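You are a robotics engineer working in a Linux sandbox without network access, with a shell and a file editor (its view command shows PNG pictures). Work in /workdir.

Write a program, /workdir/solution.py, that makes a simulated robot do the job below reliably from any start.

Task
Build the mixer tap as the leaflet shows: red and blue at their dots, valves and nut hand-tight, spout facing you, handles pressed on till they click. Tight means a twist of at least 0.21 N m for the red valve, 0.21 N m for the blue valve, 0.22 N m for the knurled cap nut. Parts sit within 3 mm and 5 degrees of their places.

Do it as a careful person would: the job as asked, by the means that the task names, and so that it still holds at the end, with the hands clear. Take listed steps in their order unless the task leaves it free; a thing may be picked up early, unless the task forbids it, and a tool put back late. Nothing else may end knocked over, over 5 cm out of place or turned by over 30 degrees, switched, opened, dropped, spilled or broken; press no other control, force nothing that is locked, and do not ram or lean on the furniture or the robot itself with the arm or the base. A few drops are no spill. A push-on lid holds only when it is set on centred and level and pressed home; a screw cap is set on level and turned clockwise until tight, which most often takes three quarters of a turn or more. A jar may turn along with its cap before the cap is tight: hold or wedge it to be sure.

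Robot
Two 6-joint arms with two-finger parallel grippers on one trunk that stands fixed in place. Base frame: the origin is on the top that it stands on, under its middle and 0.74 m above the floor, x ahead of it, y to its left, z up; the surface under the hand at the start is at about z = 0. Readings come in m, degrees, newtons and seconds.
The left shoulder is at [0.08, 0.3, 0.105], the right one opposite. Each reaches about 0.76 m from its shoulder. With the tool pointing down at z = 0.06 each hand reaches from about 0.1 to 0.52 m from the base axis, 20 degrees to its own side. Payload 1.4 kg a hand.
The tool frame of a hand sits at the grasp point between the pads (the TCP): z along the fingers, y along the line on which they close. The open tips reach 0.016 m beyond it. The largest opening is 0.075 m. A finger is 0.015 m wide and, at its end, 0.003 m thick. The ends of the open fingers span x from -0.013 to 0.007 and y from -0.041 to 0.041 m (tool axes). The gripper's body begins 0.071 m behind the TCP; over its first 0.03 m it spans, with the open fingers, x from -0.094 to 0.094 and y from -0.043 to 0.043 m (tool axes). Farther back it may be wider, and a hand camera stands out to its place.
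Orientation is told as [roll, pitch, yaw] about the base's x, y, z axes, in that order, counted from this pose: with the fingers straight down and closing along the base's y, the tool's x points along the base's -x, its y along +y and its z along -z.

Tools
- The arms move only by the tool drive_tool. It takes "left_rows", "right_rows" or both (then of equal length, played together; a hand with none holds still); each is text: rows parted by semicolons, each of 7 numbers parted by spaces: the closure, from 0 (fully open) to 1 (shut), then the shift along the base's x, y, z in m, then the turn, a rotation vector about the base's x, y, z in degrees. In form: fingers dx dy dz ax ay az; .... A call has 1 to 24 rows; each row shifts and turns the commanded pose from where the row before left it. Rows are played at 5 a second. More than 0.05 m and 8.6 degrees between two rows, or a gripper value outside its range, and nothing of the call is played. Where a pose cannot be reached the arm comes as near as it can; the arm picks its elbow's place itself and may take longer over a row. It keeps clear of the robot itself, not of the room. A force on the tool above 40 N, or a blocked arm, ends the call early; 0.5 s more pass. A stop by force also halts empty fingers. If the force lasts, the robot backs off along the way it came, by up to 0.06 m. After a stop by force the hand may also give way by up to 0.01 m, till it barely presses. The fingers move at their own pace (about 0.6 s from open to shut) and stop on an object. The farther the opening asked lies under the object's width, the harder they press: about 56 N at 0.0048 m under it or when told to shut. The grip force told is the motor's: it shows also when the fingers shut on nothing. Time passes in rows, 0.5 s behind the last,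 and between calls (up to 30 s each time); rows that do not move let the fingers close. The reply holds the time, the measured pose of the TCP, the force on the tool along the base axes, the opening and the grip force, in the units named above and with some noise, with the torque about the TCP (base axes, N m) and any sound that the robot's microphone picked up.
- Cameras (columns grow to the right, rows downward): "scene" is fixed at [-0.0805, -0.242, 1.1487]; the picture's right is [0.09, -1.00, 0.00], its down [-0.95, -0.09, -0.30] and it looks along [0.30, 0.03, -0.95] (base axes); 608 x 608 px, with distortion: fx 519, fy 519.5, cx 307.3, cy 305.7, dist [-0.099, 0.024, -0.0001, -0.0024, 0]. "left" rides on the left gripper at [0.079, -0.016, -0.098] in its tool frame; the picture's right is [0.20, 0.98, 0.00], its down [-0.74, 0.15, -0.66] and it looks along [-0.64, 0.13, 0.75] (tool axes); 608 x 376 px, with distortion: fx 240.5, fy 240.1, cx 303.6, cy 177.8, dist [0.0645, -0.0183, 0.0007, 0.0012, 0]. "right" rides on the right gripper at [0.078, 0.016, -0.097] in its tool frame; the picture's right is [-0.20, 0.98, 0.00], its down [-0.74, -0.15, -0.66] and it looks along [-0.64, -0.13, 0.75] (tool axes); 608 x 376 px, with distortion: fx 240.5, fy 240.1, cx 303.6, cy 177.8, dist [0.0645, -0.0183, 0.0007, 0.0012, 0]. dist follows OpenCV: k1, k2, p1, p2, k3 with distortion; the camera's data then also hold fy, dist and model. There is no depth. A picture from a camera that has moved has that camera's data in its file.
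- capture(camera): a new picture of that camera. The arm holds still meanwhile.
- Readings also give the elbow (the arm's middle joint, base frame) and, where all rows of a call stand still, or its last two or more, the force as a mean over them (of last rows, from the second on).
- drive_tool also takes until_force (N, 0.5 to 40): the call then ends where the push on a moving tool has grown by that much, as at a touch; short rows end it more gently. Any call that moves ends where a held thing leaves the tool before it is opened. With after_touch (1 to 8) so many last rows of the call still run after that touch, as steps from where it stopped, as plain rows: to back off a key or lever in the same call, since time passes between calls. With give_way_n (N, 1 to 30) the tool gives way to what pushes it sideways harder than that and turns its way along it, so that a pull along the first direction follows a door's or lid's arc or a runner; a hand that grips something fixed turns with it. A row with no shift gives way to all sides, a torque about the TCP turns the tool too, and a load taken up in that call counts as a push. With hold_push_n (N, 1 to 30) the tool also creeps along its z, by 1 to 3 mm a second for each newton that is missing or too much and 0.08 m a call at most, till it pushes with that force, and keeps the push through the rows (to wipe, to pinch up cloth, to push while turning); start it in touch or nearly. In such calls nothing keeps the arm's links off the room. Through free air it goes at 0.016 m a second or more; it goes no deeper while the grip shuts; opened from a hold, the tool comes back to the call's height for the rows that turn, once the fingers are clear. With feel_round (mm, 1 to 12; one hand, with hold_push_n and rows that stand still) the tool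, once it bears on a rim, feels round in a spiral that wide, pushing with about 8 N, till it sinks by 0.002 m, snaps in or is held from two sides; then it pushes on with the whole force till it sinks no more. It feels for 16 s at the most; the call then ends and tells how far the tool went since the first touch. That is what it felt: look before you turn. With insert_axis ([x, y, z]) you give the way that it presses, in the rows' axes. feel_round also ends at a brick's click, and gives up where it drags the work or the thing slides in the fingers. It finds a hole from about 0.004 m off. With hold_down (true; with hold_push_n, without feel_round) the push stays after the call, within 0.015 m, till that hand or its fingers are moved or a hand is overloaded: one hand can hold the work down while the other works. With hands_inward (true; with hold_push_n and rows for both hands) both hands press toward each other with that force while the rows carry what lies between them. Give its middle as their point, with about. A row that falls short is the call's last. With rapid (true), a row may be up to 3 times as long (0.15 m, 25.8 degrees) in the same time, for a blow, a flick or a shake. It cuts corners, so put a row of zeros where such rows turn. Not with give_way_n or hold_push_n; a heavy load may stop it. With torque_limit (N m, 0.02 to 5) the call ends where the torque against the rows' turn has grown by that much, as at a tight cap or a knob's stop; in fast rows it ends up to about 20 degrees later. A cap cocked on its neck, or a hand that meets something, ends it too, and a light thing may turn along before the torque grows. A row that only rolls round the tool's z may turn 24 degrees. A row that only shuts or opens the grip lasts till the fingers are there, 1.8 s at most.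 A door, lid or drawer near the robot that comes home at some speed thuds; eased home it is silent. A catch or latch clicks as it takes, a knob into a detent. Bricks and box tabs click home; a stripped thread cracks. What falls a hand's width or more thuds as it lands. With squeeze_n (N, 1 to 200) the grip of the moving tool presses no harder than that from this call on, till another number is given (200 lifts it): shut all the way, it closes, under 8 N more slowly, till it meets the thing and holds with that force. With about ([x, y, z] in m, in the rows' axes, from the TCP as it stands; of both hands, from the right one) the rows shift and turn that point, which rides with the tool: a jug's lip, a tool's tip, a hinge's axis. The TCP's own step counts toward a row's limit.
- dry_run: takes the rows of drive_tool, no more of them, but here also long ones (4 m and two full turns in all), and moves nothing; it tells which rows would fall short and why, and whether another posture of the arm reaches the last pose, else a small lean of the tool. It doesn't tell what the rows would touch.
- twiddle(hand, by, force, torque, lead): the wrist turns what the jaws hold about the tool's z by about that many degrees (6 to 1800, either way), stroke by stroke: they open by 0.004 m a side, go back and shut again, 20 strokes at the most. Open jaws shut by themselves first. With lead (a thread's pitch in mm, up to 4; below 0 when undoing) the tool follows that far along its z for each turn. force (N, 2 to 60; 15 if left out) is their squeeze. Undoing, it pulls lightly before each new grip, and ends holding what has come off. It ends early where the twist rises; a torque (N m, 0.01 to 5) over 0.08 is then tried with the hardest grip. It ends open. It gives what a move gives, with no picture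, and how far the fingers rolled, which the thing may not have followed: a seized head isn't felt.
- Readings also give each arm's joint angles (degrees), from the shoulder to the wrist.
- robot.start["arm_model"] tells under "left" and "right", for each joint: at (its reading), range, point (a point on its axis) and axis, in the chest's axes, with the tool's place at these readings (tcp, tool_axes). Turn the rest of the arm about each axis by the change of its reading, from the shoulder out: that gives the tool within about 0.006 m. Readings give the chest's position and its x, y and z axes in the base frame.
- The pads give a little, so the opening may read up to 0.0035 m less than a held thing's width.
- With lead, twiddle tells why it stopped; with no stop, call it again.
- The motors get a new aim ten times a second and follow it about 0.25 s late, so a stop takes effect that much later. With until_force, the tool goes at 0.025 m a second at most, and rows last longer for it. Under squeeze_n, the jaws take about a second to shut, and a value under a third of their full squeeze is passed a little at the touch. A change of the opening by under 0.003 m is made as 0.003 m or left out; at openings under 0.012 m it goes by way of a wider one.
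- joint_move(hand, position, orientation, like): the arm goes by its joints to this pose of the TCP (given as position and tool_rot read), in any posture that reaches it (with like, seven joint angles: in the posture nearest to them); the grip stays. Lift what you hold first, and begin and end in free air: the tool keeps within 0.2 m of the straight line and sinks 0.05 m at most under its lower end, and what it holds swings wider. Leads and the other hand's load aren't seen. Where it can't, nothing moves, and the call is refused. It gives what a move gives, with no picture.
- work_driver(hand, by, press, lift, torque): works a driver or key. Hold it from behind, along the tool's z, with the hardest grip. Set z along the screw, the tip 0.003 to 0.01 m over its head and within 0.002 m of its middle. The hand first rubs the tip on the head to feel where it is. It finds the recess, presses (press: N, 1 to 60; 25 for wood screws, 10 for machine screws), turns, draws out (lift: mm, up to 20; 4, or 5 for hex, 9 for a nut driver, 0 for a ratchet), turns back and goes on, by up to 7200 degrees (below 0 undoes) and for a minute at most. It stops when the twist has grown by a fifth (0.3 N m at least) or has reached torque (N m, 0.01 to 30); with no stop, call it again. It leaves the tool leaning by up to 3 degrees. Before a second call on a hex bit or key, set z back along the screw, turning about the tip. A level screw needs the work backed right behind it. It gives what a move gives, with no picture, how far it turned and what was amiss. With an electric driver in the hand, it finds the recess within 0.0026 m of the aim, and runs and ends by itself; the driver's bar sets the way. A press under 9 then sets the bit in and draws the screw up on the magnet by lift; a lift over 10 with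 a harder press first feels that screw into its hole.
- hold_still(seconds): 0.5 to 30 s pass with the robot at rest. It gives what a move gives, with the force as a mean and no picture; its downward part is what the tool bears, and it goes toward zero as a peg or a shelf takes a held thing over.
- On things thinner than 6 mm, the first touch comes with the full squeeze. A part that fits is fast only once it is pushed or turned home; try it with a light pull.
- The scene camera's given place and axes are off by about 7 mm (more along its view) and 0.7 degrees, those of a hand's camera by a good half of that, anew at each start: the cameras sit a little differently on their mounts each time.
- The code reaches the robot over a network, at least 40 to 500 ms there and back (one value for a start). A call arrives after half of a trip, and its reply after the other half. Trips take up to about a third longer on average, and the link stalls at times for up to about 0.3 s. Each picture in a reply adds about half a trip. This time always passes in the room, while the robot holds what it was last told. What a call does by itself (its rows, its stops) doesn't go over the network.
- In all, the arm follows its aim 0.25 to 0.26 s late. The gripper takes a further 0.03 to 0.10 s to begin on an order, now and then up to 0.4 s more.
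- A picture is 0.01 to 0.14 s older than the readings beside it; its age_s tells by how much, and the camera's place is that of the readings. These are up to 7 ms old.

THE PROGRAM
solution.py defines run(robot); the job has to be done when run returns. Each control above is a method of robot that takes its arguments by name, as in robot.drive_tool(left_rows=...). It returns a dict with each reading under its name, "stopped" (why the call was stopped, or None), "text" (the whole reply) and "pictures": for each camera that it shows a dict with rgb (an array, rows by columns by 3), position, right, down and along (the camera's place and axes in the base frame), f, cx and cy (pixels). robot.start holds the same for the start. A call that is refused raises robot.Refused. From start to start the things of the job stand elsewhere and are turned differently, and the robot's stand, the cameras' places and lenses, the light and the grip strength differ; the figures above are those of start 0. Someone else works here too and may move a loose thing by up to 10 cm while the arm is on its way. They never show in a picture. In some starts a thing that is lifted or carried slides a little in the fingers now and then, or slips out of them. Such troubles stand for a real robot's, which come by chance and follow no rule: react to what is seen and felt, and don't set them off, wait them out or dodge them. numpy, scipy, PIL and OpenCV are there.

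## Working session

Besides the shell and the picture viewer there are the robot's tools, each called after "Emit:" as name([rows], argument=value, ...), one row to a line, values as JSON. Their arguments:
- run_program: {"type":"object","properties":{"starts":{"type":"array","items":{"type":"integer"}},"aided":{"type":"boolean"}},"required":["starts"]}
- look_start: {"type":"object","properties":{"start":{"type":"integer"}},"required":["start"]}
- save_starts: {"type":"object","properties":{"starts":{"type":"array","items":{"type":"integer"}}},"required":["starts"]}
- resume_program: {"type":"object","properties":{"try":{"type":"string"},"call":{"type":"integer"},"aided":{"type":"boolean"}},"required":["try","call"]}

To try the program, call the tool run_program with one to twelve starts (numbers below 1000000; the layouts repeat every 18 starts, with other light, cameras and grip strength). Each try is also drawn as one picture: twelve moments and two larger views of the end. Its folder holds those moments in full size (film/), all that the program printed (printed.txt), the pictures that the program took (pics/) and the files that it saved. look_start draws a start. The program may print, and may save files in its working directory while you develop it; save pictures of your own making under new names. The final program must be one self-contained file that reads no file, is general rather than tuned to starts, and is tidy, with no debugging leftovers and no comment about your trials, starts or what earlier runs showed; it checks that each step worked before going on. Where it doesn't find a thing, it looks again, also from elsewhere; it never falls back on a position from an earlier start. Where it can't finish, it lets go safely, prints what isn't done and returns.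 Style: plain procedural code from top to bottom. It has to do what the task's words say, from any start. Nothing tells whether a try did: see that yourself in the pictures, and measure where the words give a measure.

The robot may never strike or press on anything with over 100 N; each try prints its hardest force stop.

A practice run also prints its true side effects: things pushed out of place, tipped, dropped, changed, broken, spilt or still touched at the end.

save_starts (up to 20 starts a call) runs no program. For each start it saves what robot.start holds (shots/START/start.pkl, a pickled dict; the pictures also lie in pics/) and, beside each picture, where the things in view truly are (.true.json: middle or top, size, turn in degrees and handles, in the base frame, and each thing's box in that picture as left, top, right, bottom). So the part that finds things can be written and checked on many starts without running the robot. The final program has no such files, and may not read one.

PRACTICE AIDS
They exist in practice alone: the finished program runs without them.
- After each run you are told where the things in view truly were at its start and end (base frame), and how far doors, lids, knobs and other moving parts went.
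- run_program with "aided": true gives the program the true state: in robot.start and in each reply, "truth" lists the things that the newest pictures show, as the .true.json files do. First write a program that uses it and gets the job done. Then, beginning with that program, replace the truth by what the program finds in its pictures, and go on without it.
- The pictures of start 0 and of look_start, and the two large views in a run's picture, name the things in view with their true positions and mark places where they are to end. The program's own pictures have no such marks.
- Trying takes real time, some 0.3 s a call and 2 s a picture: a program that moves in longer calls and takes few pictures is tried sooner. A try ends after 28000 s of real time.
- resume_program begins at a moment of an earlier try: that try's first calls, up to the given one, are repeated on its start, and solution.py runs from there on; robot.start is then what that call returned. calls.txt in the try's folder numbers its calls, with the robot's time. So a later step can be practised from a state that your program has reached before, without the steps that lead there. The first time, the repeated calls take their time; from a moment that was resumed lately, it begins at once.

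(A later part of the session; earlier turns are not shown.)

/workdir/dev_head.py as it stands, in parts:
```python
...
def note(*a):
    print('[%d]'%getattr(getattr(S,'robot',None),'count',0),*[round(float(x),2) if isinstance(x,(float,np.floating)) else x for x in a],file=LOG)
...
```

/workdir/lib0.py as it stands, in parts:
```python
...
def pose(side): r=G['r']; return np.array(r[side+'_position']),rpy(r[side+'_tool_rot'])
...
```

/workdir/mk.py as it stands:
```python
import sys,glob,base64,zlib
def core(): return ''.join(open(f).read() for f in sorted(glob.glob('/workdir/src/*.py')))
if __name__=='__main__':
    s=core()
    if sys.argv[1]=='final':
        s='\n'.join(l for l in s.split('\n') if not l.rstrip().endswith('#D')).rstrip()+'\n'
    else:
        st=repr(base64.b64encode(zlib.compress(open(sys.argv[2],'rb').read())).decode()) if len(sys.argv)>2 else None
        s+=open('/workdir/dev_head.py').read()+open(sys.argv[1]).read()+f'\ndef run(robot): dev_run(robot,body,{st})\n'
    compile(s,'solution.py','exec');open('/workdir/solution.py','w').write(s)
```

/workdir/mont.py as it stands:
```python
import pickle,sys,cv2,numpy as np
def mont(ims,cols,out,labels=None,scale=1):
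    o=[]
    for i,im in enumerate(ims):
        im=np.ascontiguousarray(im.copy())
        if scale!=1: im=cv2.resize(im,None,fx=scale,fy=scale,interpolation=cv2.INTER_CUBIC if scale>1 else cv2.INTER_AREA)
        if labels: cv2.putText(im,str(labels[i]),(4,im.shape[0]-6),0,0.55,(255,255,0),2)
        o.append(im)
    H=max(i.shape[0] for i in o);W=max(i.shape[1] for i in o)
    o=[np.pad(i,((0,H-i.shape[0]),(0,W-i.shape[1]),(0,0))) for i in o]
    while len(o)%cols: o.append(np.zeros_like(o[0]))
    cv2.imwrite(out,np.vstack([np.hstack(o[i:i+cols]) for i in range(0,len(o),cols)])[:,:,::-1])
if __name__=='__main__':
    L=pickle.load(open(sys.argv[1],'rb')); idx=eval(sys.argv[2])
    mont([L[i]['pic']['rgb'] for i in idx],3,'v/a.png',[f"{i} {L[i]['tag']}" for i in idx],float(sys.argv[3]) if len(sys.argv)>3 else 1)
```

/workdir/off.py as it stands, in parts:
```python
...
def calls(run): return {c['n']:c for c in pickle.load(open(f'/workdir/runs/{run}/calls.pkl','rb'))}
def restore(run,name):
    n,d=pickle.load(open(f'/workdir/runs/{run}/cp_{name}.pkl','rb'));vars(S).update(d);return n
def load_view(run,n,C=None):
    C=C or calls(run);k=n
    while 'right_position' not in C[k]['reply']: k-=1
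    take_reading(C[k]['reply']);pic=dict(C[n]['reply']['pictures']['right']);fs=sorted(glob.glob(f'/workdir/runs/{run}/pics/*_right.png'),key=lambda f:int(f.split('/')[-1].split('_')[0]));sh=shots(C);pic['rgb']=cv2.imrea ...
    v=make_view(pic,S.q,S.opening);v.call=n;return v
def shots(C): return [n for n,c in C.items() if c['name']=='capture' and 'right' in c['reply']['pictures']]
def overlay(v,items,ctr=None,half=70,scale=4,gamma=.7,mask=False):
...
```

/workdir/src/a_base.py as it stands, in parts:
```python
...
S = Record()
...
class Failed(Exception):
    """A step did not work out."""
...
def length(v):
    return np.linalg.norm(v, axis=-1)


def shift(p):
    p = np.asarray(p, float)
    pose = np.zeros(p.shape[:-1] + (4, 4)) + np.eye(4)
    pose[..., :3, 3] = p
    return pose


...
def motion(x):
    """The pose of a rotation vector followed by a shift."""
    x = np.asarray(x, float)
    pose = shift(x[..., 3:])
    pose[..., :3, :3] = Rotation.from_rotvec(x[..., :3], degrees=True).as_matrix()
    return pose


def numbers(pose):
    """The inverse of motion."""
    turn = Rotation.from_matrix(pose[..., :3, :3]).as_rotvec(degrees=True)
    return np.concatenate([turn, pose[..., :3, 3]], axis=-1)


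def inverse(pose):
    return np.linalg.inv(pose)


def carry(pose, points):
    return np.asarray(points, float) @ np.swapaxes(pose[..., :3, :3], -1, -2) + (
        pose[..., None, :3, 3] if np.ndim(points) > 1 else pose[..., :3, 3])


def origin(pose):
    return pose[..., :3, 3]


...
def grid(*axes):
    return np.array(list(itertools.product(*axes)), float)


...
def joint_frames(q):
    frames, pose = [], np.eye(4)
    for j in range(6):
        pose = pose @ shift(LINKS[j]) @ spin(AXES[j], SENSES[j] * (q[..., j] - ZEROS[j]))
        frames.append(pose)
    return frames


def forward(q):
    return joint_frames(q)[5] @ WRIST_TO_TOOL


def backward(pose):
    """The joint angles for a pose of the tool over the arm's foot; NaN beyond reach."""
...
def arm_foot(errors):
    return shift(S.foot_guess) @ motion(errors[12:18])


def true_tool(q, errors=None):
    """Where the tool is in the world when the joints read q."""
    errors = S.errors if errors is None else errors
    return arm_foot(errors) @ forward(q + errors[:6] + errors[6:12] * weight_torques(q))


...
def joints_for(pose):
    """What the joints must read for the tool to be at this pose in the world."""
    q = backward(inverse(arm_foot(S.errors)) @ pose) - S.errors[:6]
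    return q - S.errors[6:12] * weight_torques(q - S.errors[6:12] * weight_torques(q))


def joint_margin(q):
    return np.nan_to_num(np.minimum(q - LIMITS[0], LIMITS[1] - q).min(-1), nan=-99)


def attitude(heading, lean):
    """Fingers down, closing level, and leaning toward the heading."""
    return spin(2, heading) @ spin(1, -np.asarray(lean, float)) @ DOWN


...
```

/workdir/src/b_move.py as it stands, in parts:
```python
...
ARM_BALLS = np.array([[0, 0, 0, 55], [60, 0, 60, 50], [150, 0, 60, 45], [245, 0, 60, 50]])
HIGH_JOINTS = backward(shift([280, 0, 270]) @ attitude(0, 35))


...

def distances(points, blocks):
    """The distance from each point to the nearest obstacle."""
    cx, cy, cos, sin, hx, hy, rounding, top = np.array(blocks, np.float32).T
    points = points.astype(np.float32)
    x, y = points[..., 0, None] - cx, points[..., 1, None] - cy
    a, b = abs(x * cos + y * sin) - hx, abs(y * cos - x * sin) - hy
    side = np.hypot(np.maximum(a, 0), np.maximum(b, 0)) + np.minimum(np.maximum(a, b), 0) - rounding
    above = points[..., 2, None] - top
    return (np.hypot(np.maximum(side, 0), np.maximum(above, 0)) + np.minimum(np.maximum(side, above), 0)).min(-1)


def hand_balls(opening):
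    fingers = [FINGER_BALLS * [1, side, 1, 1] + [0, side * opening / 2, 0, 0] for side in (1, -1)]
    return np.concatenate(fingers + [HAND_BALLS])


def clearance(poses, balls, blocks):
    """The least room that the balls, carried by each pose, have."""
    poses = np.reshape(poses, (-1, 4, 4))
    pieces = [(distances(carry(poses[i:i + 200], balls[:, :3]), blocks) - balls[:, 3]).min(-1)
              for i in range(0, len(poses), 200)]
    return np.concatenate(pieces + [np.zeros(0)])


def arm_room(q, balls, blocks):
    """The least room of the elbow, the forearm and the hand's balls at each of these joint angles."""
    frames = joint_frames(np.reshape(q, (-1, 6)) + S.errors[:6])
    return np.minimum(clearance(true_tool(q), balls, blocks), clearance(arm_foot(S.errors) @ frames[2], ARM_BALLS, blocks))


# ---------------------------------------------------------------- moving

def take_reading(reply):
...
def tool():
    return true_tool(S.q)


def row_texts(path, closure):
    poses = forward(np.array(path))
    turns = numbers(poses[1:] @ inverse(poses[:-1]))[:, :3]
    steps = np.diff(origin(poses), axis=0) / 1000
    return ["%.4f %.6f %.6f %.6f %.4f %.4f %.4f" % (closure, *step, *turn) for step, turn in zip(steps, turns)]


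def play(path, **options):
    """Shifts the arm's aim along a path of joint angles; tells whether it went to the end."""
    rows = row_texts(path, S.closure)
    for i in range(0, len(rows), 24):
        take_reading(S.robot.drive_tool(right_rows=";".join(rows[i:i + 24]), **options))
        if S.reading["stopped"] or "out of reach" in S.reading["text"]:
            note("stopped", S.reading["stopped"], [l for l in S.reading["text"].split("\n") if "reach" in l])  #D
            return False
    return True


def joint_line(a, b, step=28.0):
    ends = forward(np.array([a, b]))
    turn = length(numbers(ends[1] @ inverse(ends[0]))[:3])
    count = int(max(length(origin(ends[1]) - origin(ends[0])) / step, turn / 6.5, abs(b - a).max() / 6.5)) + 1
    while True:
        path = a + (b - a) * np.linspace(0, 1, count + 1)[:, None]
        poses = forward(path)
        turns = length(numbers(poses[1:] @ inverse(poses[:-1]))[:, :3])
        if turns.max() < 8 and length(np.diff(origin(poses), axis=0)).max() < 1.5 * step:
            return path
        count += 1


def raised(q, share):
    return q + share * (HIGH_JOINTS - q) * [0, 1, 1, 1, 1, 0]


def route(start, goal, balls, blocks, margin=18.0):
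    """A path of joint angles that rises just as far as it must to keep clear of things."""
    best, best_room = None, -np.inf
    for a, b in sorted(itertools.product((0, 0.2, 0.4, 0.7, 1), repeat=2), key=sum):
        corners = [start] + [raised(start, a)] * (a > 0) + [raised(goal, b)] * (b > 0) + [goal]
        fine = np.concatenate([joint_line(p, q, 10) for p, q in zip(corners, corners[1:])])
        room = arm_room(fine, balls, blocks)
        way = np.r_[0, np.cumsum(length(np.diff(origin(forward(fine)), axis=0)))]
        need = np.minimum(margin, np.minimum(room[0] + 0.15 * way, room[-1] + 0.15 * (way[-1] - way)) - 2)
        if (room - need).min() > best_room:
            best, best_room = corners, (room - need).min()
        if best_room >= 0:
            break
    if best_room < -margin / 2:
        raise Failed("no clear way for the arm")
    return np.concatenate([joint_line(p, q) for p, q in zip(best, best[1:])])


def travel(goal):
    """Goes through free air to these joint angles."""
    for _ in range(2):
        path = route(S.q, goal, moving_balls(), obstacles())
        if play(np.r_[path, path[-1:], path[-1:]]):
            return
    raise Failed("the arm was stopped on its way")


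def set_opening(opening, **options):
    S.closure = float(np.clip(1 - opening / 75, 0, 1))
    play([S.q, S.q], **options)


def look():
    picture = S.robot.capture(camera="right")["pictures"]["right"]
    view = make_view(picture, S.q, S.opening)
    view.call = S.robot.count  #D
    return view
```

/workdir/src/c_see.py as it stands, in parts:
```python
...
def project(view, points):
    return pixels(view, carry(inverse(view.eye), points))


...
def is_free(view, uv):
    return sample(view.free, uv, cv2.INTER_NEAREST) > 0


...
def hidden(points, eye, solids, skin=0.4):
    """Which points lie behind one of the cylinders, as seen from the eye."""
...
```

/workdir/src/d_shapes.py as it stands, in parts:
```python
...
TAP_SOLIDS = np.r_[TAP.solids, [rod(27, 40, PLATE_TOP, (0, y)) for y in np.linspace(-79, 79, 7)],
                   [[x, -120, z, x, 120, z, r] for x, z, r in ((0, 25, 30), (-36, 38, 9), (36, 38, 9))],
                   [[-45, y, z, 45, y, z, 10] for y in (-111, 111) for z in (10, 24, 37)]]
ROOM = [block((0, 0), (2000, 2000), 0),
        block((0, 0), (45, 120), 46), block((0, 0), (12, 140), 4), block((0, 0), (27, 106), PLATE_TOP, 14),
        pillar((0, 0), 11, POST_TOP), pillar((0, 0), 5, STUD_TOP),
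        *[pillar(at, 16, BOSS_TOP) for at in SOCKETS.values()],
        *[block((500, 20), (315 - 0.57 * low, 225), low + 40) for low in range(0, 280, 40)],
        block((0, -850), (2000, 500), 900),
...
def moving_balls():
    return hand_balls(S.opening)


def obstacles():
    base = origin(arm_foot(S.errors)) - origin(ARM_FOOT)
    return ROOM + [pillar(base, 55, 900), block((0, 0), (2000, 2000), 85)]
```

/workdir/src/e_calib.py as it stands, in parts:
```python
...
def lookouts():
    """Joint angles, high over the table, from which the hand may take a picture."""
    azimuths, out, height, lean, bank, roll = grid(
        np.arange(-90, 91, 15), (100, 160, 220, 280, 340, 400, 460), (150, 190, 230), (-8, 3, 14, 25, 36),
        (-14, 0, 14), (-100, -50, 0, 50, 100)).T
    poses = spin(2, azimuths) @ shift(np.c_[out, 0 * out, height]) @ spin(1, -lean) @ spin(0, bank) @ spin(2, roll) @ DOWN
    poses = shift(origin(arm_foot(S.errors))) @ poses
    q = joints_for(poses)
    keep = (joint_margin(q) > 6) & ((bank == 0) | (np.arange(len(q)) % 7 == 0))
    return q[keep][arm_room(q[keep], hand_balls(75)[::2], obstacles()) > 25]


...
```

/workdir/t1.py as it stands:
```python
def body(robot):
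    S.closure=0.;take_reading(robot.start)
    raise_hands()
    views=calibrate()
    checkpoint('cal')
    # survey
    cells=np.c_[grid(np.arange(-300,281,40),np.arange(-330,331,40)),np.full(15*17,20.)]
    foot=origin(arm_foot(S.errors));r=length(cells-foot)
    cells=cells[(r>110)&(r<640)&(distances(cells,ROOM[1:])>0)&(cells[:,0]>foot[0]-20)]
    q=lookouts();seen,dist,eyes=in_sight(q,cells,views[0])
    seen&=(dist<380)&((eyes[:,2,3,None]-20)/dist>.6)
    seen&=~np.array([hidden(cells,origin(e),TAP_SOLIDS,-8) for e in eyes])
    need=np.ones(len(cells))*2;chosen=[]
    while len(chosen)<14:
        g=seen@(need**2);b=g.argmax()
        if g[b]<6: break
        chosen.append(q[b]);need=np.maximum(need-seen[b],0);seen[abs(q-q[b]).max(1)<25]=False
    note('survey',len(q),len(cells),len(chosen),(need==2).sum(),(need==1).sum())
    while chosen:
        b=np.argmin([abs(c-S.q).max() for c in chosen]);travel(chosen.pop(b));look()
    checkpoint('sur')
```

View /workdir/v/a.png

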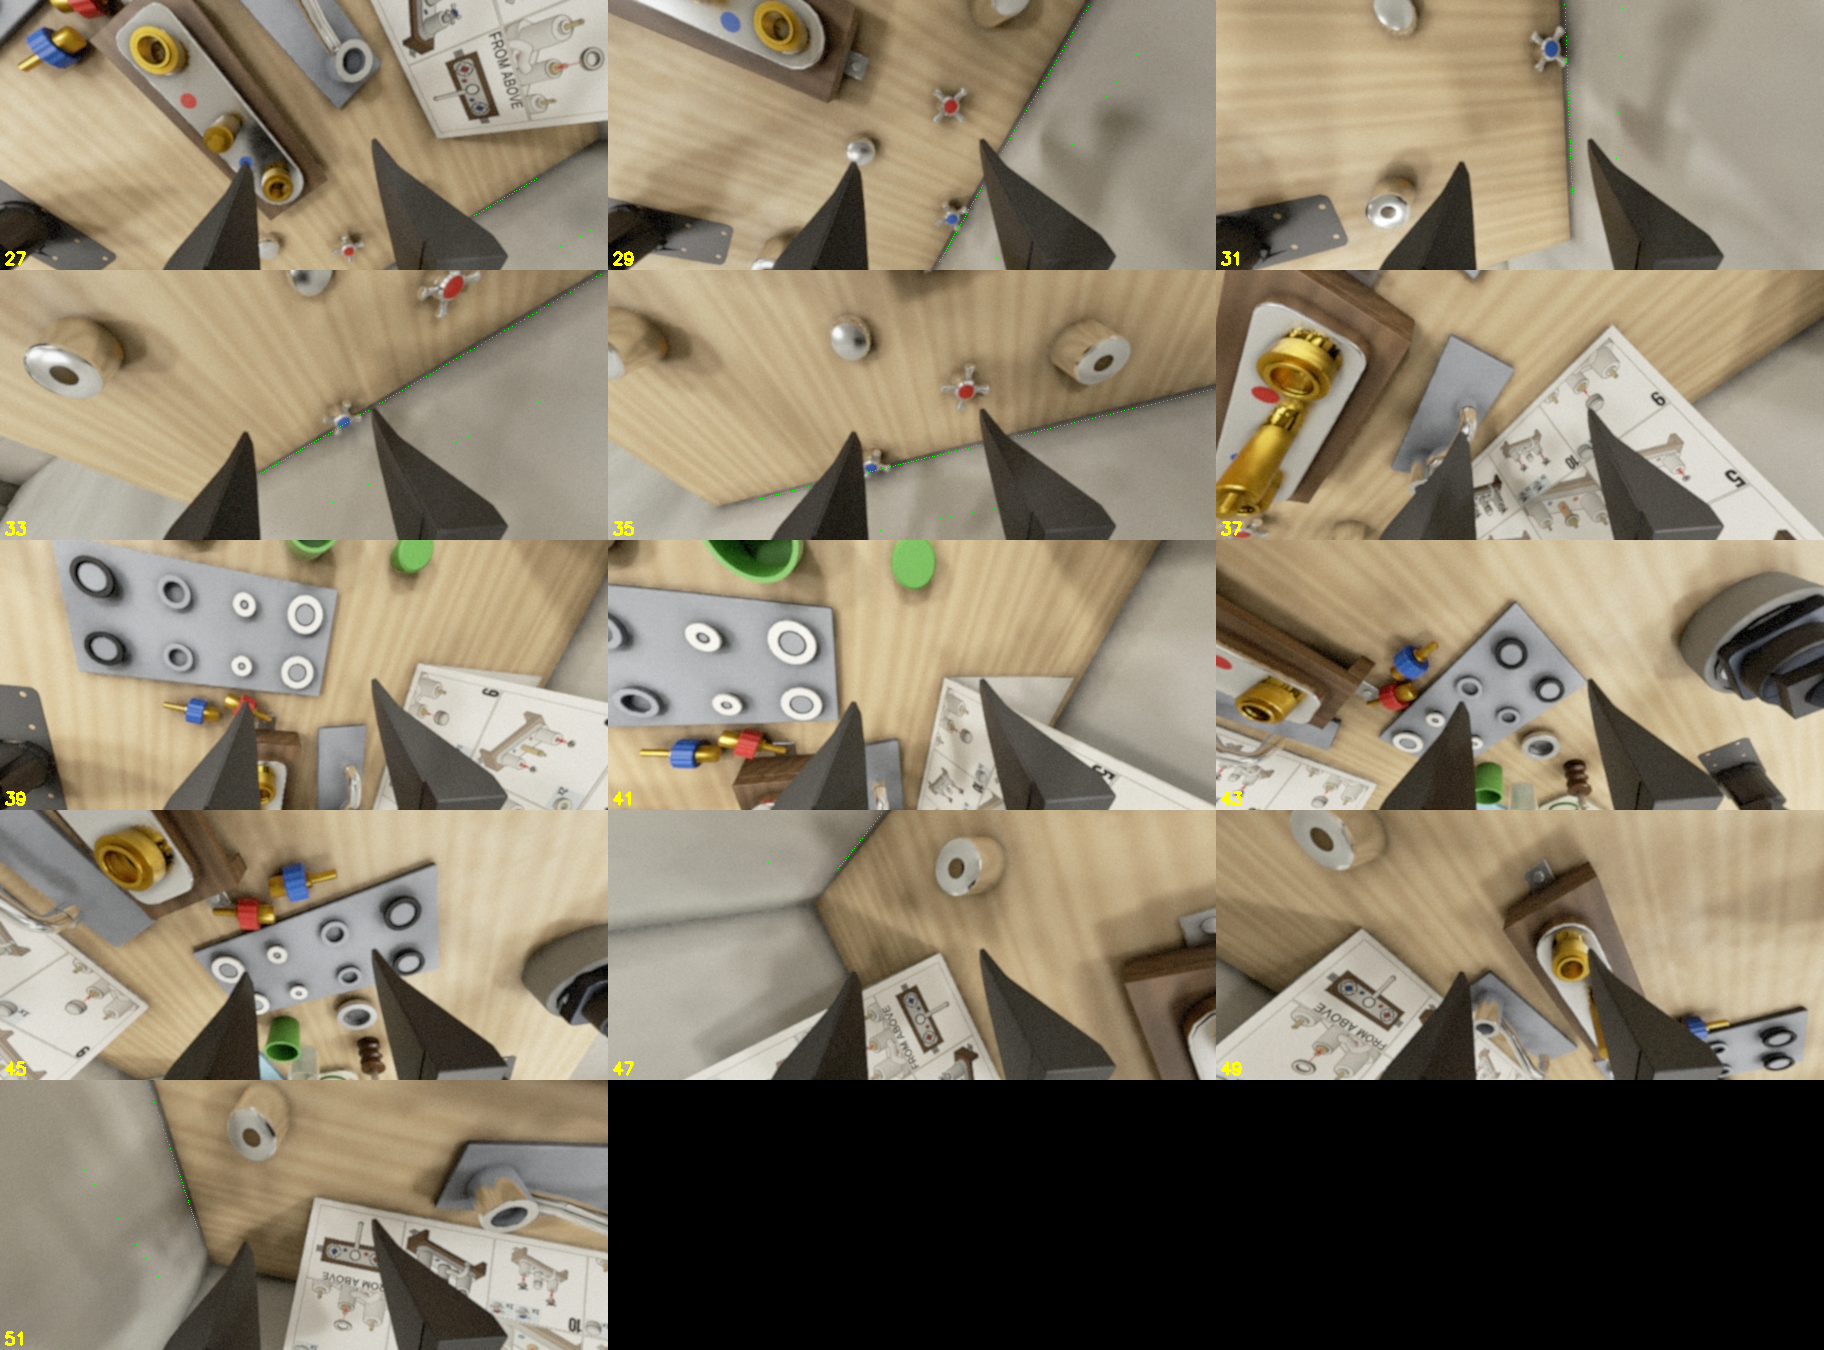

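Emit:
run_program(starts=[2,3,4,5,6,7,8,9], aided=true)

```text
start 2: the program ran to its end; ended at 103 s after 53 calls; force stops 0; side effects: none; picture: runs/010_start2/film.png
truly, at the start (base frame, m): black sealing washer middle [0.264, 0.015, 0.021], turned -90.0 degrees; valve shroud middle [0.27, -0.444, 0.023], turned 35.0 degrees; small white ring middle [0.399, 0.015, 0.02], turned -90.0 degrees; large white ring middle [0.464, 0.015, 0.02], turned -90.0 degrees; black sealing washer middle [0.264, -0.049, 0.021], turned -90.0 degrees; valve shroud middle [0.427, -0.479, 0.023], turned 150.0 degrees; small white ring middle [0.399, -0.049, 0.02], turned -90.0 degrees; large white ring middle [0.464, -0.049, 0.02], turned -90.0 degrees; swivel spout middle [0.459, -0.318, 0.045], turned 167.0 degrees; red valve middle [0.345, -0.021, 0.026], turned 138.0 degrees; red-capped handle middle [0.182, -0.413, 0.014], turned 89.0 degrees; blue valve middle [0.274, -0.098, 0.016], turned -76.0 degrees; blue-capped handle middle [0.347, -0.552, 0.014], turned 76.0 degrees; knurled cap nut middle [0.087, -0.434, 0.011], turned 7.0 degrees; juicer stand middle [0.348, 0.375, 0.058], turned -90.0 degrees; white thrust washer middle [0.478, 0.34, 0.02], turned -90.0 degrees
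truly, at the end (base frame, m): black sealing washer middle [0.264, 0.015, 0.021], turned -90.0 degrees; valve shroud middle [0.27, -0.444, 0.023], turned 35.0 degrees; small white ring middle [0.399, 0.015, 0.02], turned -90.0 degrees; large white ring middle [0.464, 0.015, 0.02], turned -90.0 degrees; black sealing washer middle [0.264, -0.049, 0.021], turned -90.0 degrees; valve shroud middle [0.427, -0.479, 0.023], turned 150.0 degrees; small white ring middle [0.399, -0.049, 0.02], turned -90.0 degrees; large white ring middle [0.464, -0.049, 0.02], turned -90.0 degrees; swivel spout middle [0.459, -0.318, 0.045], turned 167.0 degrees; red valve middle [0.345, -0.021, 0.026], turned 138.0 degrees; red-capped handle middle [0.182, -0.413, 0.014], turned 89.0 degrees; blue valve middle [0.274, -0.098, 0.016], turned -76.0 degrees; blue-capped handle middle [0.347, -0.552, 0.014], turned 76.0 degrees; knurled cap nut middle [0.087, -0.434, 0.011], turned 7.0 degrees; juicer stand middle [0.348, 0.375, 0.058], turned -90.0 degrees; white thrust washer middle [0.478, 0.34, 0.02], turned -90.0 degrees
calls 53 real 72 cpu 3

start 3: the program ran to its end; ended at 94 s after 54 calls; force stops 0; side effects: none; picture: runs/010_start3/film.png
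truly, at the start (base frame, m): black sealing washer middle [0.242, 0.116, 0.021], turned -91.0 degrees; valve shroud middle [0.316, -0.382, 0.023], turned 13.0 degrees; small white ring middle [0.377, 0.114, 0.02], turned -91.0 degrees; large white ring middle [0.442, 0.113, 0.02], turned -91.0 degrees; black sealing washer middle [0.241, 0.052, 0.021], turned -91.0 degrees; valve shroud middle [0.18, -0.416, 0.023], turned 66.0 degrees; small white ring middle [0.376, 0.05, 0.02], turned -91.0 degrees; large white ring middle [0.441, 0.049, 0.02], turned -91.0 degrees; swivel spout middle [0.448, -0.2, 0.045], turned -176.0 degrees; red valve middle [0.309, 0.115, 0.041], turned -91.0 degrees; red-capped handle middle [0.235, -0.188, 0.014], turned 89.0 degrees; blue valve middle [0.429, -0.025, 0.016], turned -161.0 degrees; blue-capped handle middle [0.452, -0.427, 0.014], turned 50.0 degrees; knurled cap nut middle [0.211, -0.35, 0.011], turned 90.0 degrees; clear juice cup middle [0.368, 0.285, 0.026], turned -90.0 degrees; crank middle [0.478, 0.329, 0.039], turned -90.0 degrees
truly, at the end (base frame, m): valve shroud middle [0.316, -0.382, 0.023], turned 13.0 degrees; small white ring middle [0.377, 0.114, 0.02], turned -91.0 degrees; large white ring middle [0.442, 0.113, 0.02], turned -91.0 degrees; valve shroud middle [0.18, -0.416, 0.023], turned 66.0 degrees; small white ring middle [0.376, 0.05, 0.02], turned -91.0 degrees; large white ring middle [0.441, 0.049, 0.02], turned -91.0 degrees; swivel spout middle [0.448, -0.2, 0.045], turned -176.0 degrees; red-capped handle middle [0.235, -0.188, 0.014], turned 89.0 degrees; blue valve middle [0.429, -0.025, 0.016], turned -161.0 degrees; blue-capped handle middle [0.452, -0.427, 0.014], turned 50.0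 degrees; knurled cap nut middle [0.211, -0.35, 0.011], turned 90.0 degrees; juicer stand middle [0.348, 0.475, 0.058], turned -90.0 degrees; clear juice cup middle [0.368, 0.285, 0.026], turned -90.0 degrees; brown auger middle [0.253, 0.29, 0.048], turned -90.0 degrees; crank middle [0.478, 0.329, 0.039], turned -90.0 degrees; grey spout rest middle [0.447, -0.191, 0.023], turned -86.0 degrees
calls 54 real 66 cpu 3

start 4: the program ran to its end; ended at 84 s after 53 calls; force stops 0; side effects: none; picture: runs/010_start4/film.png
truly, at the start (base frame, m): black sealing washer middle [0.26, 0.122, 0.021], turned -91.0 degrees; valve shroud middle [0.176, -0.354, 0.023], turned 92.0 degrees; small white ring middle [0.395, 0.119, 0.02], turned -91.0 degrees; large white ring middle [0.46, 0.117, 0.02], turned -91.0 degrees; black sealing washer middle [0.259, 0.058, 0.021], turned -91.0 degrees; valve shroud middle [0.258, -0.364, 0.023], turned -134.0 degrees; small white ring middle [0.394, 0.055, 0.02], turned -91.0 degrees; large white ring middle [0.459, 0.053, 0.02], turned -91.0 degrees; swivel spout middle [0.458, -0.244, 0.045], turned -178.0 degrees; red valve middle [0.327, 0.12, 0.041], turned -91.0 degrees; red-capped handle middle [0.273, -0.222, 0.014], turned 36.0 degrees; blue valve middle [0.431, -0.025, 0.016], turned -160.0 degrees; blue-capped handle middle [0.348, -0.344, 0.014], turned 144.0 degrees; knurled cap nut middle [0.255, -0.135, 0.011], turned 129.0 degrees; clear juice cup middle [0.368, 0.285, 0.026], turned -90.0 degrees; crank middle [0.478, 0.329, 0.039], turned -90.0 degrees
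truly, at the end (base frame, m): black sealing washer middle [0.26, 0.122, 0.021], turned -91.0 degrees; valve shroud middle [0.176, -0.354, 0.023], turned 92.0 degrees; small white ring middle [0.395, 0.119, 0.02], turned -91.0 degrees; large white ring middle [0.46, 0.117, 0.02], turned -91.0 degrees; black sealing washer middle [0.259, 0.058, 0.021], turned -91.0 degrees; valve shroud middle [0.258, -0.364, 0.023], turned -134.0 degrees; small white ring middle [0.394, 0.055, 0.02], turned -91.0 degrees; large white ring middle [0.459, 0.053, 0.02], turned -91.0 degrees; swivel spout middle [0.458, -0.244, 0.045], turned -178.0 degrees; red valve middle [0.327, 0.12, 0.041], turned -91.0 degrees; red-capped handle middle [0.273, -0.222, 0.014], turned 36.0 degrees; blue valve middle [0.431, -0.025, 0.016], turned -160.0 degrees; blue-capped handle middle [0.348, -0.344, 0.014], turned 144.0 degrees; knurled cap nut middle [0.255, -0.135, 0.011], turned 129.0 degrees; clear juice cup middle [0.368, 0.285, 0.026], turned -90.0 degrees; juicer stand middle [0.348, 0.475, 0.058], turned -90.0 degrees
calls 53 real 60 cpu 3

start 5: the program ran to its end; ended at 60 s after 32 calls; force stops 0; side effects: none; picture: runs/010_start5/film.png
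truly, at the start (base frame, m): black sealing washer middle [0.258, 0.022, 0.021], turned -90.0 degrees; valve shroud middle [0.278, -0.28, 0.023], turned -153.0 degrees; small white ring middle [0.393, 0.022, 0.02], turned -90.0 degrees; large white ring middle [0.458, 0.022, 0.02], turned -90.0 degrees; black sealing washer middle [0.258, -0.042, 0.021], turned -90.0 degrees; valve shroud middle [0.189, -0.559, 0.023], turned -125.0 degrees; small white ring middle [0.393, -0.042, 0.02], turned -90.0 degrees; large white ring middle [0.458, -0.042, 0.02], turned -90.0 degrees; swivel spout middle [0.464, -0.339, 0.045], turned -171.0 degrees; red valve middle [0.313, 0.07, 0.016], turned 91.0 degrees; red-capped handle middle [0.261, -0.403, 0.014], turned 79.0 degrees; blue valve middle [0.362, -0.097, 0.016], turned -20.0 degrees; blue-capped handle middle [0.268, -0.483, 0.014], turned 106.0 degrees; knurled cap nut middle [0.113, -0.495, 0.011], turned -124.0 degrees; juicer stand middle [0.348, 0.375, 0.058], turned -90.0 degrees; white thrust washer middle [0.478, 0.34, 0.02], turned -90.0 degrees
truly, at the end (base frame, m): black sealing washer middle [0.258, 0.022, 0.021], turned -90.0 degrees; valve shroud middle [0.278, -0.28, 0.023], turned -153.0 degrees; small white ring middle [0.393, 0.022, 0.02], turned -90.0 degrees; large white ring middle [0.458, 0.022, 0.02], turned -90.0 degrees; black sealing washer middle [0.258, -0.042, 0.021], turned -90.0 degrees; valve shroud middle [0.189, -0.559, 0.023], turned -125.0 degrees; small white ring middle [0.393, -0.042, 0.02], turned -90.0 degrees; large white ring middle [0.458, -0.042, 0.02], turned -90.0 degrees; swivel spout middle [0.464, -0.339, 0.045], turned -171.0 degrees; red valve middle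 [0.313, 0.07, 0.016], turned 91.0 degrees; red-capped handle middle [0.261, -0.403, 0.014], turned 79.0 degrees; blue valve middle [0.362, -0.097, 0.016], turned -20.0 degrees; blue-capped handle middle [0.268, -0.483, 0.014], turned 106.0 degrees; knurled cap nut middle [0.113, -0.495, 0.011], turned -124.0 degrees; juicer stand middle [0.348, 0.375, 0.058], turned -90.0 degrees; white thrust washer middle [0.478, 0.34, 0.02], turned -90.0 degrees
Traceback (most recent call last):
  File "solution.py", line 798, in dev_run
    try: body(spy)
         ~~~~^^^^^
  File "solution.py", line 822, in body
    b=np.argmin([abs(c-S.q).max() for c in chosen]);travel(chosen.pop(b));look()
                                                    ~~~~~~^^^^^^^^^^^^^^^
  File "solution.py", line 313, in travel
    path = route(S.q, goal, moving_balls(), obstacles())
  File "solution.py", line 306, in route
    raise Failed("no clear way for the arm")
<run_path>.Failed: no clear way for the arm

calls 32 real 46 cpu 3

start 6: the program ran to its end; ended at 97 s after 49 calls; force stops 0; side effects: none; picture: runs/010_start6/film.png
truly, at the start (base frame, m): black sealing washer middle [0.258, 0.022, 0.021], turned -90.0 degrees; valve shroud middle [0.222, -0.406, 0.023], turned -24.0 degrees; small white ring middle [0.393, 0.022, 0.02], turned -90.0 degrees; large white ring middle [0.458, 0.022, 0.02], turned -90.0 degrees; black sealing washer middle [0.258, -0.042, 0.021], turned -90.0 degrees; valve shroud middle [0.237, -0.184, 0.023], turned 123.0 degrees; small white ring middle [0.393, -0.042, 0.02], turned -90.0 degrees; large white ring middle [0.458, -0.042, 0.02], turned -90.0 degrees; swivel spout middle [0.48, -0.305, 0.045], turned -177.0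 degrees; red valve middle [0.322, -0.099, 0.016], turned -34.0 degrees; red-capped handle middle [0.34, -0.445, 0.014], turned -132.0 degrees; blue valve middle [0.429, -0.119, 0.016], turned 150.0 degrees; blue-capped handle middle [0.152, -0.514, 0.014], turned -52.0 degrees; knurled cap nut middle [0.151, -0.365, 0.011], turned -101.0 degrees; juicer stand middle [0.348, 0.375, 0.058], turned -90.0 degrees; white thrust washer middle [0.478, 0.34, 0.02], turned -90.0 degrees
truly, at the end (base frame, m): black sealing washer middle [0.258, 0.022, 0.021], turned -90.0 degrees; valve shroud middle [0.222, -0.406, 0.023], turned -24.0 degrees; small white ring middle [0.393, 0.022, 0.02], turned -90.0 degrees; large white ring middle [0.458, 0.022, 0.02], turned -90.0 degrees; black sealing washer middle [0.258, -0.042, 0.021], turned -90.0 degrees; valve shroud middle [0.237, -0.184, 0.023], turned 123.0 degrees; small white ring middle [0.393, -0.042, 0.02], turned -90.0 degrees; large white ring middle [0.458, -0.042, 0.02], turned -90.0 degrees; swivel spout middle [0.48, -0.305, 0.045], turned -177.0 degrees; red valve middle [0.322, -0.099, 0.016], turned -34.0 degrees; red-capped handle middle [0.34, -0.445, 0.014], turned -132.0 degrees; blue valve middle [0.429, -0.119, 0.016], turned 150.0 degrees; blue-capped handle middle [0.152, -0.514, 0.014], turned -52.0 degrees; knurled cap nut middle [0.151, -0.365, 0.011], turned -101.0 degrees; grey spout rest middle [0.48, -0.296, 0.023], turned -87.0 degrees; juicer stand middle [0.348, 0.375, 0.058], turned -90.0 degrees
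calls 49 real 65 cpu 3

start 7: the program ran to its end; ended at 47 s after 27 calls; force stops 0; side effects: none; picture: runs/010_start7/film.png
truly, at the start (base frame, m): black sealing washer middle [0.222, 0.101, 0.021], turned -94.0 degrees; valve shroud middle [0.523, -0.432, 0.023], turned 132.0 degrees; small white ring middle [0.356, 0.091, 0.02], turned -94.0 degrees; large white ring middle [0.421, 0.086, 0.02], turned -94.0 degrees; black sealing washer middle [0.217, 0.037, 0.021], turned -94.0 degrees; valve shroud middle [0.201, -0.251, 0.023], turned 112.0 degrees; small white ring middle [0.352, 0.027, 0.02], turned -94.0 degrees; large white ring middle [0.416, 0.022, 0.02], turned -94.0 degrees; swivel spout middle [0.435, -0.228, 0.045], turned 176.0 degrees; red valve middle [0.28, 0.146, 0.016], turned 179.0 degrees; red-capped handle middle [0.413, -0.376, 0.014], turned 52.0 degrees; blue valve middle [0.292, 0.062, 0.025], turned -27.0 degrees; blue-capped handle middle [0.253, -0.445, 0.014], turned -106.0 degrees; clear juice cup middle [0.368, 0.285, 0.026], turned -90.0 degrees; crank middle [0.478, 0.329, 0.039], turned -90.0 degrees; grey spout rest middle [0.436, -0.218, 0.023], turned -94.0 degrees
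truly, at the end (base frame, m): black sealing washer middle [0.222, 0.101, 0.021], turned -94.0 degrees; valve shroud middle [0.523, -0.432, 0.023], turned 132.0 degrees; small white ring middle [0.356, 0.091, 0.02], turned -94.0 degrees; large white ring middle [0.421, 0.086, 0.02], turned -94.0 degrees; black sealing washer middle [0.217, 0.037, 0.021], turned -94.0 degrees; valve shroud middle [0.201, -0.251, 0.023], turned 112.0 degrees; small white ring middle [0.352, 0.027, 0.02], turned -94.0 degrees; large white ring middle [0.416, 0.022, 0.02], turned -94.0 degrees; swivel spout middle [0.435, -0.228, 0.045], turned 176.0 degrees; red valve middle [0.28, 0.146, 0.016], turned 179.0 degrees; red-capped handle middle [0.413, -0.376, 0.014], turned 52.0 degrees; blue valve middle [0.292, 0.062, 0.025], turned -27.0 degrees; blue-capped handle middle [0.253, -0.445, 0.014], turned -106.0 degrees; knurled cap nut middle [0.241, -0.368, 0.011], turned 92.0 degrees; clear juice cup middle [0.368, 0.285, 0.026], turned -90.0 degrees; juicer stand middle [0.348, 0.475, 0.058], turned -90.0 degrees
Traceback (most recent call last):
  File "solution.py", line 798, in dev_run
    try: body(spy)
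         ~~~~^^^^^
  File "solution.py", line 822, in body
    b=np.argmin([abs(c-S.q).max() for c in chosen]);travel(chosen.pop(b));look()
                                                    ~~~~~~^^^^^^^^^^^^^^^
  File "solution.py", line 313, in travel
    path = route(S.q, goal, moving_balls(), obstacles())
  File "solution.py", line 306, in route
    raise Failed("no clear way for the arm")
<run_path>.Failed: no clear way for the arm

calls 27 real 39 cpu 3

start 8: the program ran to its end; ended at 70 s after 41 calls; force stops 0; side effects: none; picture: runs/010_start8/film.png
truly, at the start (base frame, m): black sealing washer middle [0.258, 0.122, 0.021], turned -90.0 degrees; valve shroud middle [0.187, -0.341, 0.023], turned -73.0 degrees; small white ring middle [0.393, 0.122, 0.02], turned -90.0 degrees; large white ring middle [0.458, 0.122, 0.02], turned -90.0 degrees; black sealing washer middle [0.258, 0.058, 0.021], turned -90.0 degrees; valve shroud middle [0.441, -0.382, 0.023], turned 28.0 degrees; small white ring middle [0.393, 0.058, 0.02], turned -90.0 degrees; large white ring middle [0.458, 0.058, 0.02], turned -90.0 degrees; swivel spout middle [0.448, -0.215, 0.045], turned 174.0 degrees; red valve middle [0.325, 0.122, 0.041], turned -90.0 degrees; red-capped handle middle [0.289, -0.343, 0.014], turned 24.0 degrees; blue valve middle [0.365, -0.004, 0.016], turned 2.0 degrees; blue-capped handle middle [0.288, -0.448, 0.014], turned 27.0 degrees; knurled cap nut middle [0.237, -0.259, 0.011], turned -135.0 degrees; clear juice cup middle [0.368, 0.285, 0.026], turned -90.0 degrees; crank middle [0.478, 0.329, 0.039], turned -90.0 degrees
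truly, at the end (base frame, m): black sealing washer middle [0.258, 0.122, 0.021], turned -90.0 degrees; valve shroud middle [0.187, -0.341, 0.023], turned -73.0 degrees; small white ring middle [0.393, 0.122, 0.02], turned -90.0 degrees; large white ring middle [0.458, 0.122, 0.02], turned -90.0 degrees; black sealing washer middle [0.258, 0.058, 0.021], turned -90.0 degrees; valve shroud middle [0.441, -0.382, 0.023], turned 28.0 degrees; small white ring middle [0.393, 0.058, 0.02], turned -90.0 degrees; large white ring middle [0.458, 0.058, 0.02], turned -90.0 degrees; swivel spout middle [0.448, -0.215, 0.045], turned 174.0 degrees; red valve middle [0.325, 0.122, 0.041], turned -90.0 degrees; red-capped handle middle [0.289, -0.343, 0.014], turned 24.0 degrees; blue valve middle [0.365, -0.004, 0.016], turned 2.0 degrees; blue-capped handle middle [0.288, -0.448, 0.014], turned 27.0 degrees; knurled cap nut middle [0.237, -0.259, 0.011], turned -135.0 degrees; clear juice cup middle [0.368, 0.285, 0.026], turned -90.0 degrees; juicer stand middle [0.348, 0.475, 0.058], turned -90.0 degrees
Traceback (most recent call last):
  File "solution.py", line 798, in dev_run
    try: body(spy)
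         ~~~~^^^^^
  File "solution.py", line 822, in body
    b=np.argmin([abs(c-S.q).max() for c in chosen]);travel(chosen.pop(b));look()
                                                    ~~~~~~^^^^^^^^^^^^^^^
  File "solution.py", line 313, in travel
    path = route(S.q, goal, moving_balls(), obstacles())
  File "solution.py", line 306, in route
    raise Failed("no clear way for the arm")
<run_path>.Failed: no clear way for the arm

calls 41 real 54 cpu 3

start 9: the program ran to its end; ended at 85 s after 52 calls; force stops 0; side effects: none; picture: runs/010_start9/film.png
truly, at the start (base frame, m): black sealing washer middle [0.214, 0.164, 0.021], turned -88.0 degrees; valve shroud middle [0.176, -0.259, 0.023], turned 141.0 degrees; small white ring middle [0.349, 0.168, 0.02], turned -88.0 degrees; large white ring middle [0.413, 0.17, 0.02], turned -88.0 degrees; black sealing washer middle [0.216, 0.1, 0.021], turned -88.0 degrees; valve shroud middle [0.426, -0.314, 0.023], turned 57.0 degrees; small white ring middle [0.35, 0.104, 0.02], turned -88.0 degrees; large white ring middle [0.415, 0.106, 0.02], turned -88.0 degrees; swivel spout middle [0.418, -0.123, 0.045], turned 177.0 degrees; red valve middle [0.3, 0.12, 0.025], turned 87.0 degrees; red-capped handle middle [0.348, -0.303, 0.014], turned 106.0 degrees; blue valve middle [0.331, 0.059, 0.016], turned -123.0 degrees; blue-capped handle middle [0.251, -0.379, 0.014], turned -167.0 degrees; knurled cap nut middle [0.205, -0.132, 0.011], turned -93.0 degrees; crank middle [0.428, 0.379, 0.039], turned -90.0 degrees; green pusher middle [0.428, 0.245, 0.016], turned -90.0 degrees
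truly, at the end (base frame, m): valve shroud middle [0.176, -0.259, 0.023], turned 141.0 degrees; small white ring middle [0.349, 0.168, 0.02], turned -88.0 degrees; large white ring middle [0.413, 0.17, 0.02], turned -88.0 degrees; black sealing washer middle [0.216, 0.1, 0.021], turned -88.0 degrees; valve shroud middle [0.426, -0.314, 0.023], turned 57.0 degrees; small white ring middle [0.35, 0.104, 0.02], turned -88.0 degrees; large white ring middle [0.415, 0.106, 0.02], turned -88.0 degrees; swivel spout middle [0.418, -0.123, 0.045], turned 177.0 degrees; red-capped handle middle [0.348, -0.303, 0.014], turned 106.0 degrees; blue valve middle [0.331, 0.059, 0.016], turned -123.0 degrees; blue-capped handle middle [0.251, -0.379, 0.014], turned -167.0 degrees; knurled cap nut middle [0.205, -0.132, 0.011], turned -93.0 degrees; crank middle [0.428, 0.379, 0.039], turned -90.0 degrees; clear juice cup middle [0.318, 0.335, 0.026], turned -90.0 degrees; green pulp cup middle [0.318, 0.248, 0.026], turned -90.0 degrees; brown auger middle [0.203, 0.34, 0.048], turned -90.0 degrees
calls 52 real 62 cpu 3
```

```bash
cd /workdir && cat > t.py <<'E'
exec(open('off.py').read())
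for run in ('010_start5','010_start7','010_start8'):
    restore(run,'cal');C=calls(run);take_reading(C[max(n for n in C if C[n]['name']=='drive_tool')]['reply'])
    print(run,S.q,arm_room(S.q,hand_balls(75),obstacles()), origin(arm_foot(S.errors)))
    for sw in (-60,-40,-20,0,20,40,60,80):
        q=S.q.copy();q[0]=sw;print(sw,arm_room(q,hand_balls(75),obstacles()),arm_room(raised(q,1),hand_balls(75),obstacles()),end='; ')
    print()
print(HIGH_JOINTS)
E
python t.py
```

```text
010_start5 [ 57.75  -3.58 104.64  81.56  76.98  31.42] [42.74] [-293.55  -54.01    0.32]
-60 [26.04] [6.78]; -40 [44.91] [56.02]; -20 [45.04] [132.64]; 0 [44.84] [133.16]; 20 [44.32] [130.28]; 40 [43.56] [108.63]; 60 [41.59] [51.07]; 80 [-30.74] [-26.86]; 
010_start7 [ 56.81  -3.77 105.48  81.39  73.65  36.19] [40.82] [-293.75 -145.16   -1.03]
-60 [-65.65] [-85.66]; -40 [-7.96] [-37.62]; -20 [42.51] [37.99]; 0 [42.49] [132.04]; 20 [42.15] [136.36]; 40 [41.51] [111.59]; 60 [39.72] [53.38]; 80 [-31.22] [-23.46]; 
010_start8 [ 65.52  -7.57 105.62  80.88  88.27  43.04] [40.1] [-294.84 -148.44   -1.15]
-60 [-65.29] [-89.59]; -40 [-9.41] [-34.93]; -20 [49.57] [39.55]; 0 [49.57] [131.99]; 20 [49.14] [134.03]; 40 [48.34] [97.09]; 60 [47.27] [33.45]; 80 [-14.71] [-26.99]; 
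[  0.   -12.74  85.6   72.14  90.     0.  ]
```

```bash
cd /workdir && python - <<'E'
s=open('src/b_move.py').read()
s=s.replace('''HIGH_JOINTS = backward(shift([280, 0, 270]) @ attitude(0, 35))
''','''HIGH_POSTURES = backward(shift([[280, 0, 270], [150, 0, 230], [400, 0, 250]]) @ attitude(0, [35, 12, 42]))
''')
a=s.index('def distances(');b=s.index('def hand_balls')
s=s[:a]+'''def distances(points, blocks):
    """The distance from each point to each obstacle."""
    cx, cy, cos, sin, hx, hy, rounding, top = np.array(blocks, np.float32).T
    points = points.astype(np.float32)
    x, y = points[..., 0, None] - cx, points[..., 1, None] - cy
    a, b = abs(x * cos + y * sin) - hx, abs(y * cos - x * sin) - hy
    side = np.hypot(np.maximum(a, 0), np.maximum(b, 0)) + np.minimum(np.maximum(a, b), 0) - rounding
    above = points[..., 2, None] - top
    return np.hypot(np.maximum(side, 0), np.maximum(above, 0)) + np.minimum(np.maximum(side, above), 0)


'''+s[b:]
a=s.index('def clearance(');b=s.index('# ---------------------------------------------------------------- moving')
s=s[:a]+'''def clearances(poses, balls, blocks):
    """The room between each obstacle and the balls, carried by each pose."""
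    poses = np.reshape(poses, (-1, 4, 4))
    pieces = [(distances(carry(poses[i:i + 50], balls[:, :3]), blocks) - balls[:, 3:]).min(1)
              for i in range(0, len(poses), 50)]
    return np.concatenate(pieces + [np.zeros((0, len(blocks)))])


def arm_room(q, balls, blocks):
    """The room between each obstacle and the forearm or the hand's balls, at each set of joint angles."""
    forearm = arm_foot(S.errors) @ joint_frames(q + S.errors[:6])[2]
    return np.minimum(clearances(true_tool(q), balls, blocks), clearances(forearm, ARM_BALLS, blocks))


'''+s[b:]
a=s.index('def raised(');b=s.index('def set_opening')
s=s[:a]+'''def route(start, goal, balls, blocks, margin=18.0):
    """A path of joint angles that rises just as far as it must to keep clear of things."""
    best, best_room = None, -np.inf
    shares = sorted(itertools.product((0, 0.2, 0.45, 1), repeat=2), key=sum)
    for high, (a, b) in itertools.product(HIGH_POSTURES, shares):
        corners = [start] + [q + share * (high - q) * [0, 1, 1, 1, 1, 0]
                             for q, share in ((start, a), (goal, b)) if share] + [goal]
        fine = np.concatenate([joint_line(p, q, 12) for p, q in zip(corners, corners[1:])])
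        room = arm_room(fine, balls, blocks).min(1)
        way = np.r_[0, np.cumsum(length(np.diff(origin(forward(fine)), axis=0)))]
        need = np.minimum(margin, np.minimum(room[0] + 0.15 * way, room[-1] + 0.15 * (way[-1] - way)) - 2)
        if (room - need).min() > best_room:
            best, best_room = corners, (room - need).min()
        if best_room >= 0:
            break
    if best_room < -margin / 2:
        raise Failed("no clear way for the arm")
    return np.concatenate([joint_line(p, q) for p, q in zip(best, best[1:])])


def travel(goal):
    """Goes through free air to these joint angles."""
    for _ in range(2):
        path = route(S.q, goal, moving_balls(), obstacles())
        if play(np.r_[path, path[-1:]]):
            return
        check_hold()
    raise Failed("the arm was stopped on its way")


def glide(pose, step=12.0, **options):
    """Goes straight to a pose from where the tool has got to."""
    start = tool()
    way = np.r_[numbers(pose @ inverse(start))[:3], origin(pose) - origin(start)]
    count = int(max(length(way[3:]) / step, length(way[:3]) / 6)) + 1
    moves = np.linspace(0, 1, count + 1)[:, None] * way
    path = joints_for(shift(origin(start)) @ motion(moves) @ shift(-origin(start)) @ start)
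    if np.isnan(path).any():
        raise Failed("a pose is out of reach")
    return play(path, **options)


def nudge(way, step=12.0, **options):
    """Shifts the arm's aim, whether the tool can follow or not."""
    count = int(length(np.array(way, float)) / step) + 1
    row = "%.4f %.6f %.6f %.6f 0 0 0" % (S.closure, *(arm_foot(S.errors)[:3, :3].T @ way / count / 1000))
    return drive([row] * count, **options)


'''+s[b:]
a=s.index('def play(');b=s.index('def joint_line')
s=s[:a]+'''def drive(rows, **options):
    """Plays rows and tells whether they went to their end."""
    for i in range(0, len(rows), 24):
        take_reading(S.robot.drive_tool(right_rows=";".join(rows[i:i + 24]), **options))
        if S.reading["stopped"] or "out of reach" in S.reading["text"]:
            note("stopped", S.reading["stopped"], [l for l in S.reading["text"].split("\\n") if "reach" in l])  #D
            return False
    return True


def play(path, **options):
    """Shifts the arm's aim along a path of joint angles."""
    return drive(row_texts(path, S.closure), **options)


'''+s[b:]
open('src/b_move.py','w').write(s)
s=open('src/e_calib.py').read()
s=s.replace("obstacles()) > 25]","obstacles()).min(1) > 25]").replace("keep = (joint_margin(q) > 6) &","keep = (joint_margin(q) > 6) & (abs(q[:, 0]) < 75) &")
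open('src/e_calib.py','w').write(s)
s=open('t1.py').read()
s=s.replace("distances(cells,ROOM[1:])>0","distances(cells,ROOM[1:]).min(1)>0").replace("S.closure=0.;","S.closure=0.;S.held=None;S.things=[];S.unknown=85;")
open('t1.py','w').write(s)
E
cat > t.py <<'E'
exec(open('off.py').read())
ims=[]
for run,pts in (('010_start4',[(-88,272,20),(-21,270,30),(47,269,20),(112,267,20),(83,125,16),(-172,-204,23),(-75,-72,14),(-93,15,11),(110,-150,40)]),):
  restore(run,'sur');C=calls(run);sh=shots(C)
  vs=[load_view(run,n,C) for n in sh]
  for p in pts:
    p=np.array(p,float);c=[v for v in vs if is_free(v,project(v,p+grid([-22,22],[-22,22],[0]))).all() and not hidden(p[None],origin(v.eye),TAP_SOLIDS)[0]]
    c.sort(key=lambda v:length(origin(v.eye)-p))
    ims+=[overlay(v,[],p,40,3.5) for v in c[:2]]
mont(ims,6,'v/a.png')
E
python t.py
```

```text
(no output)
```

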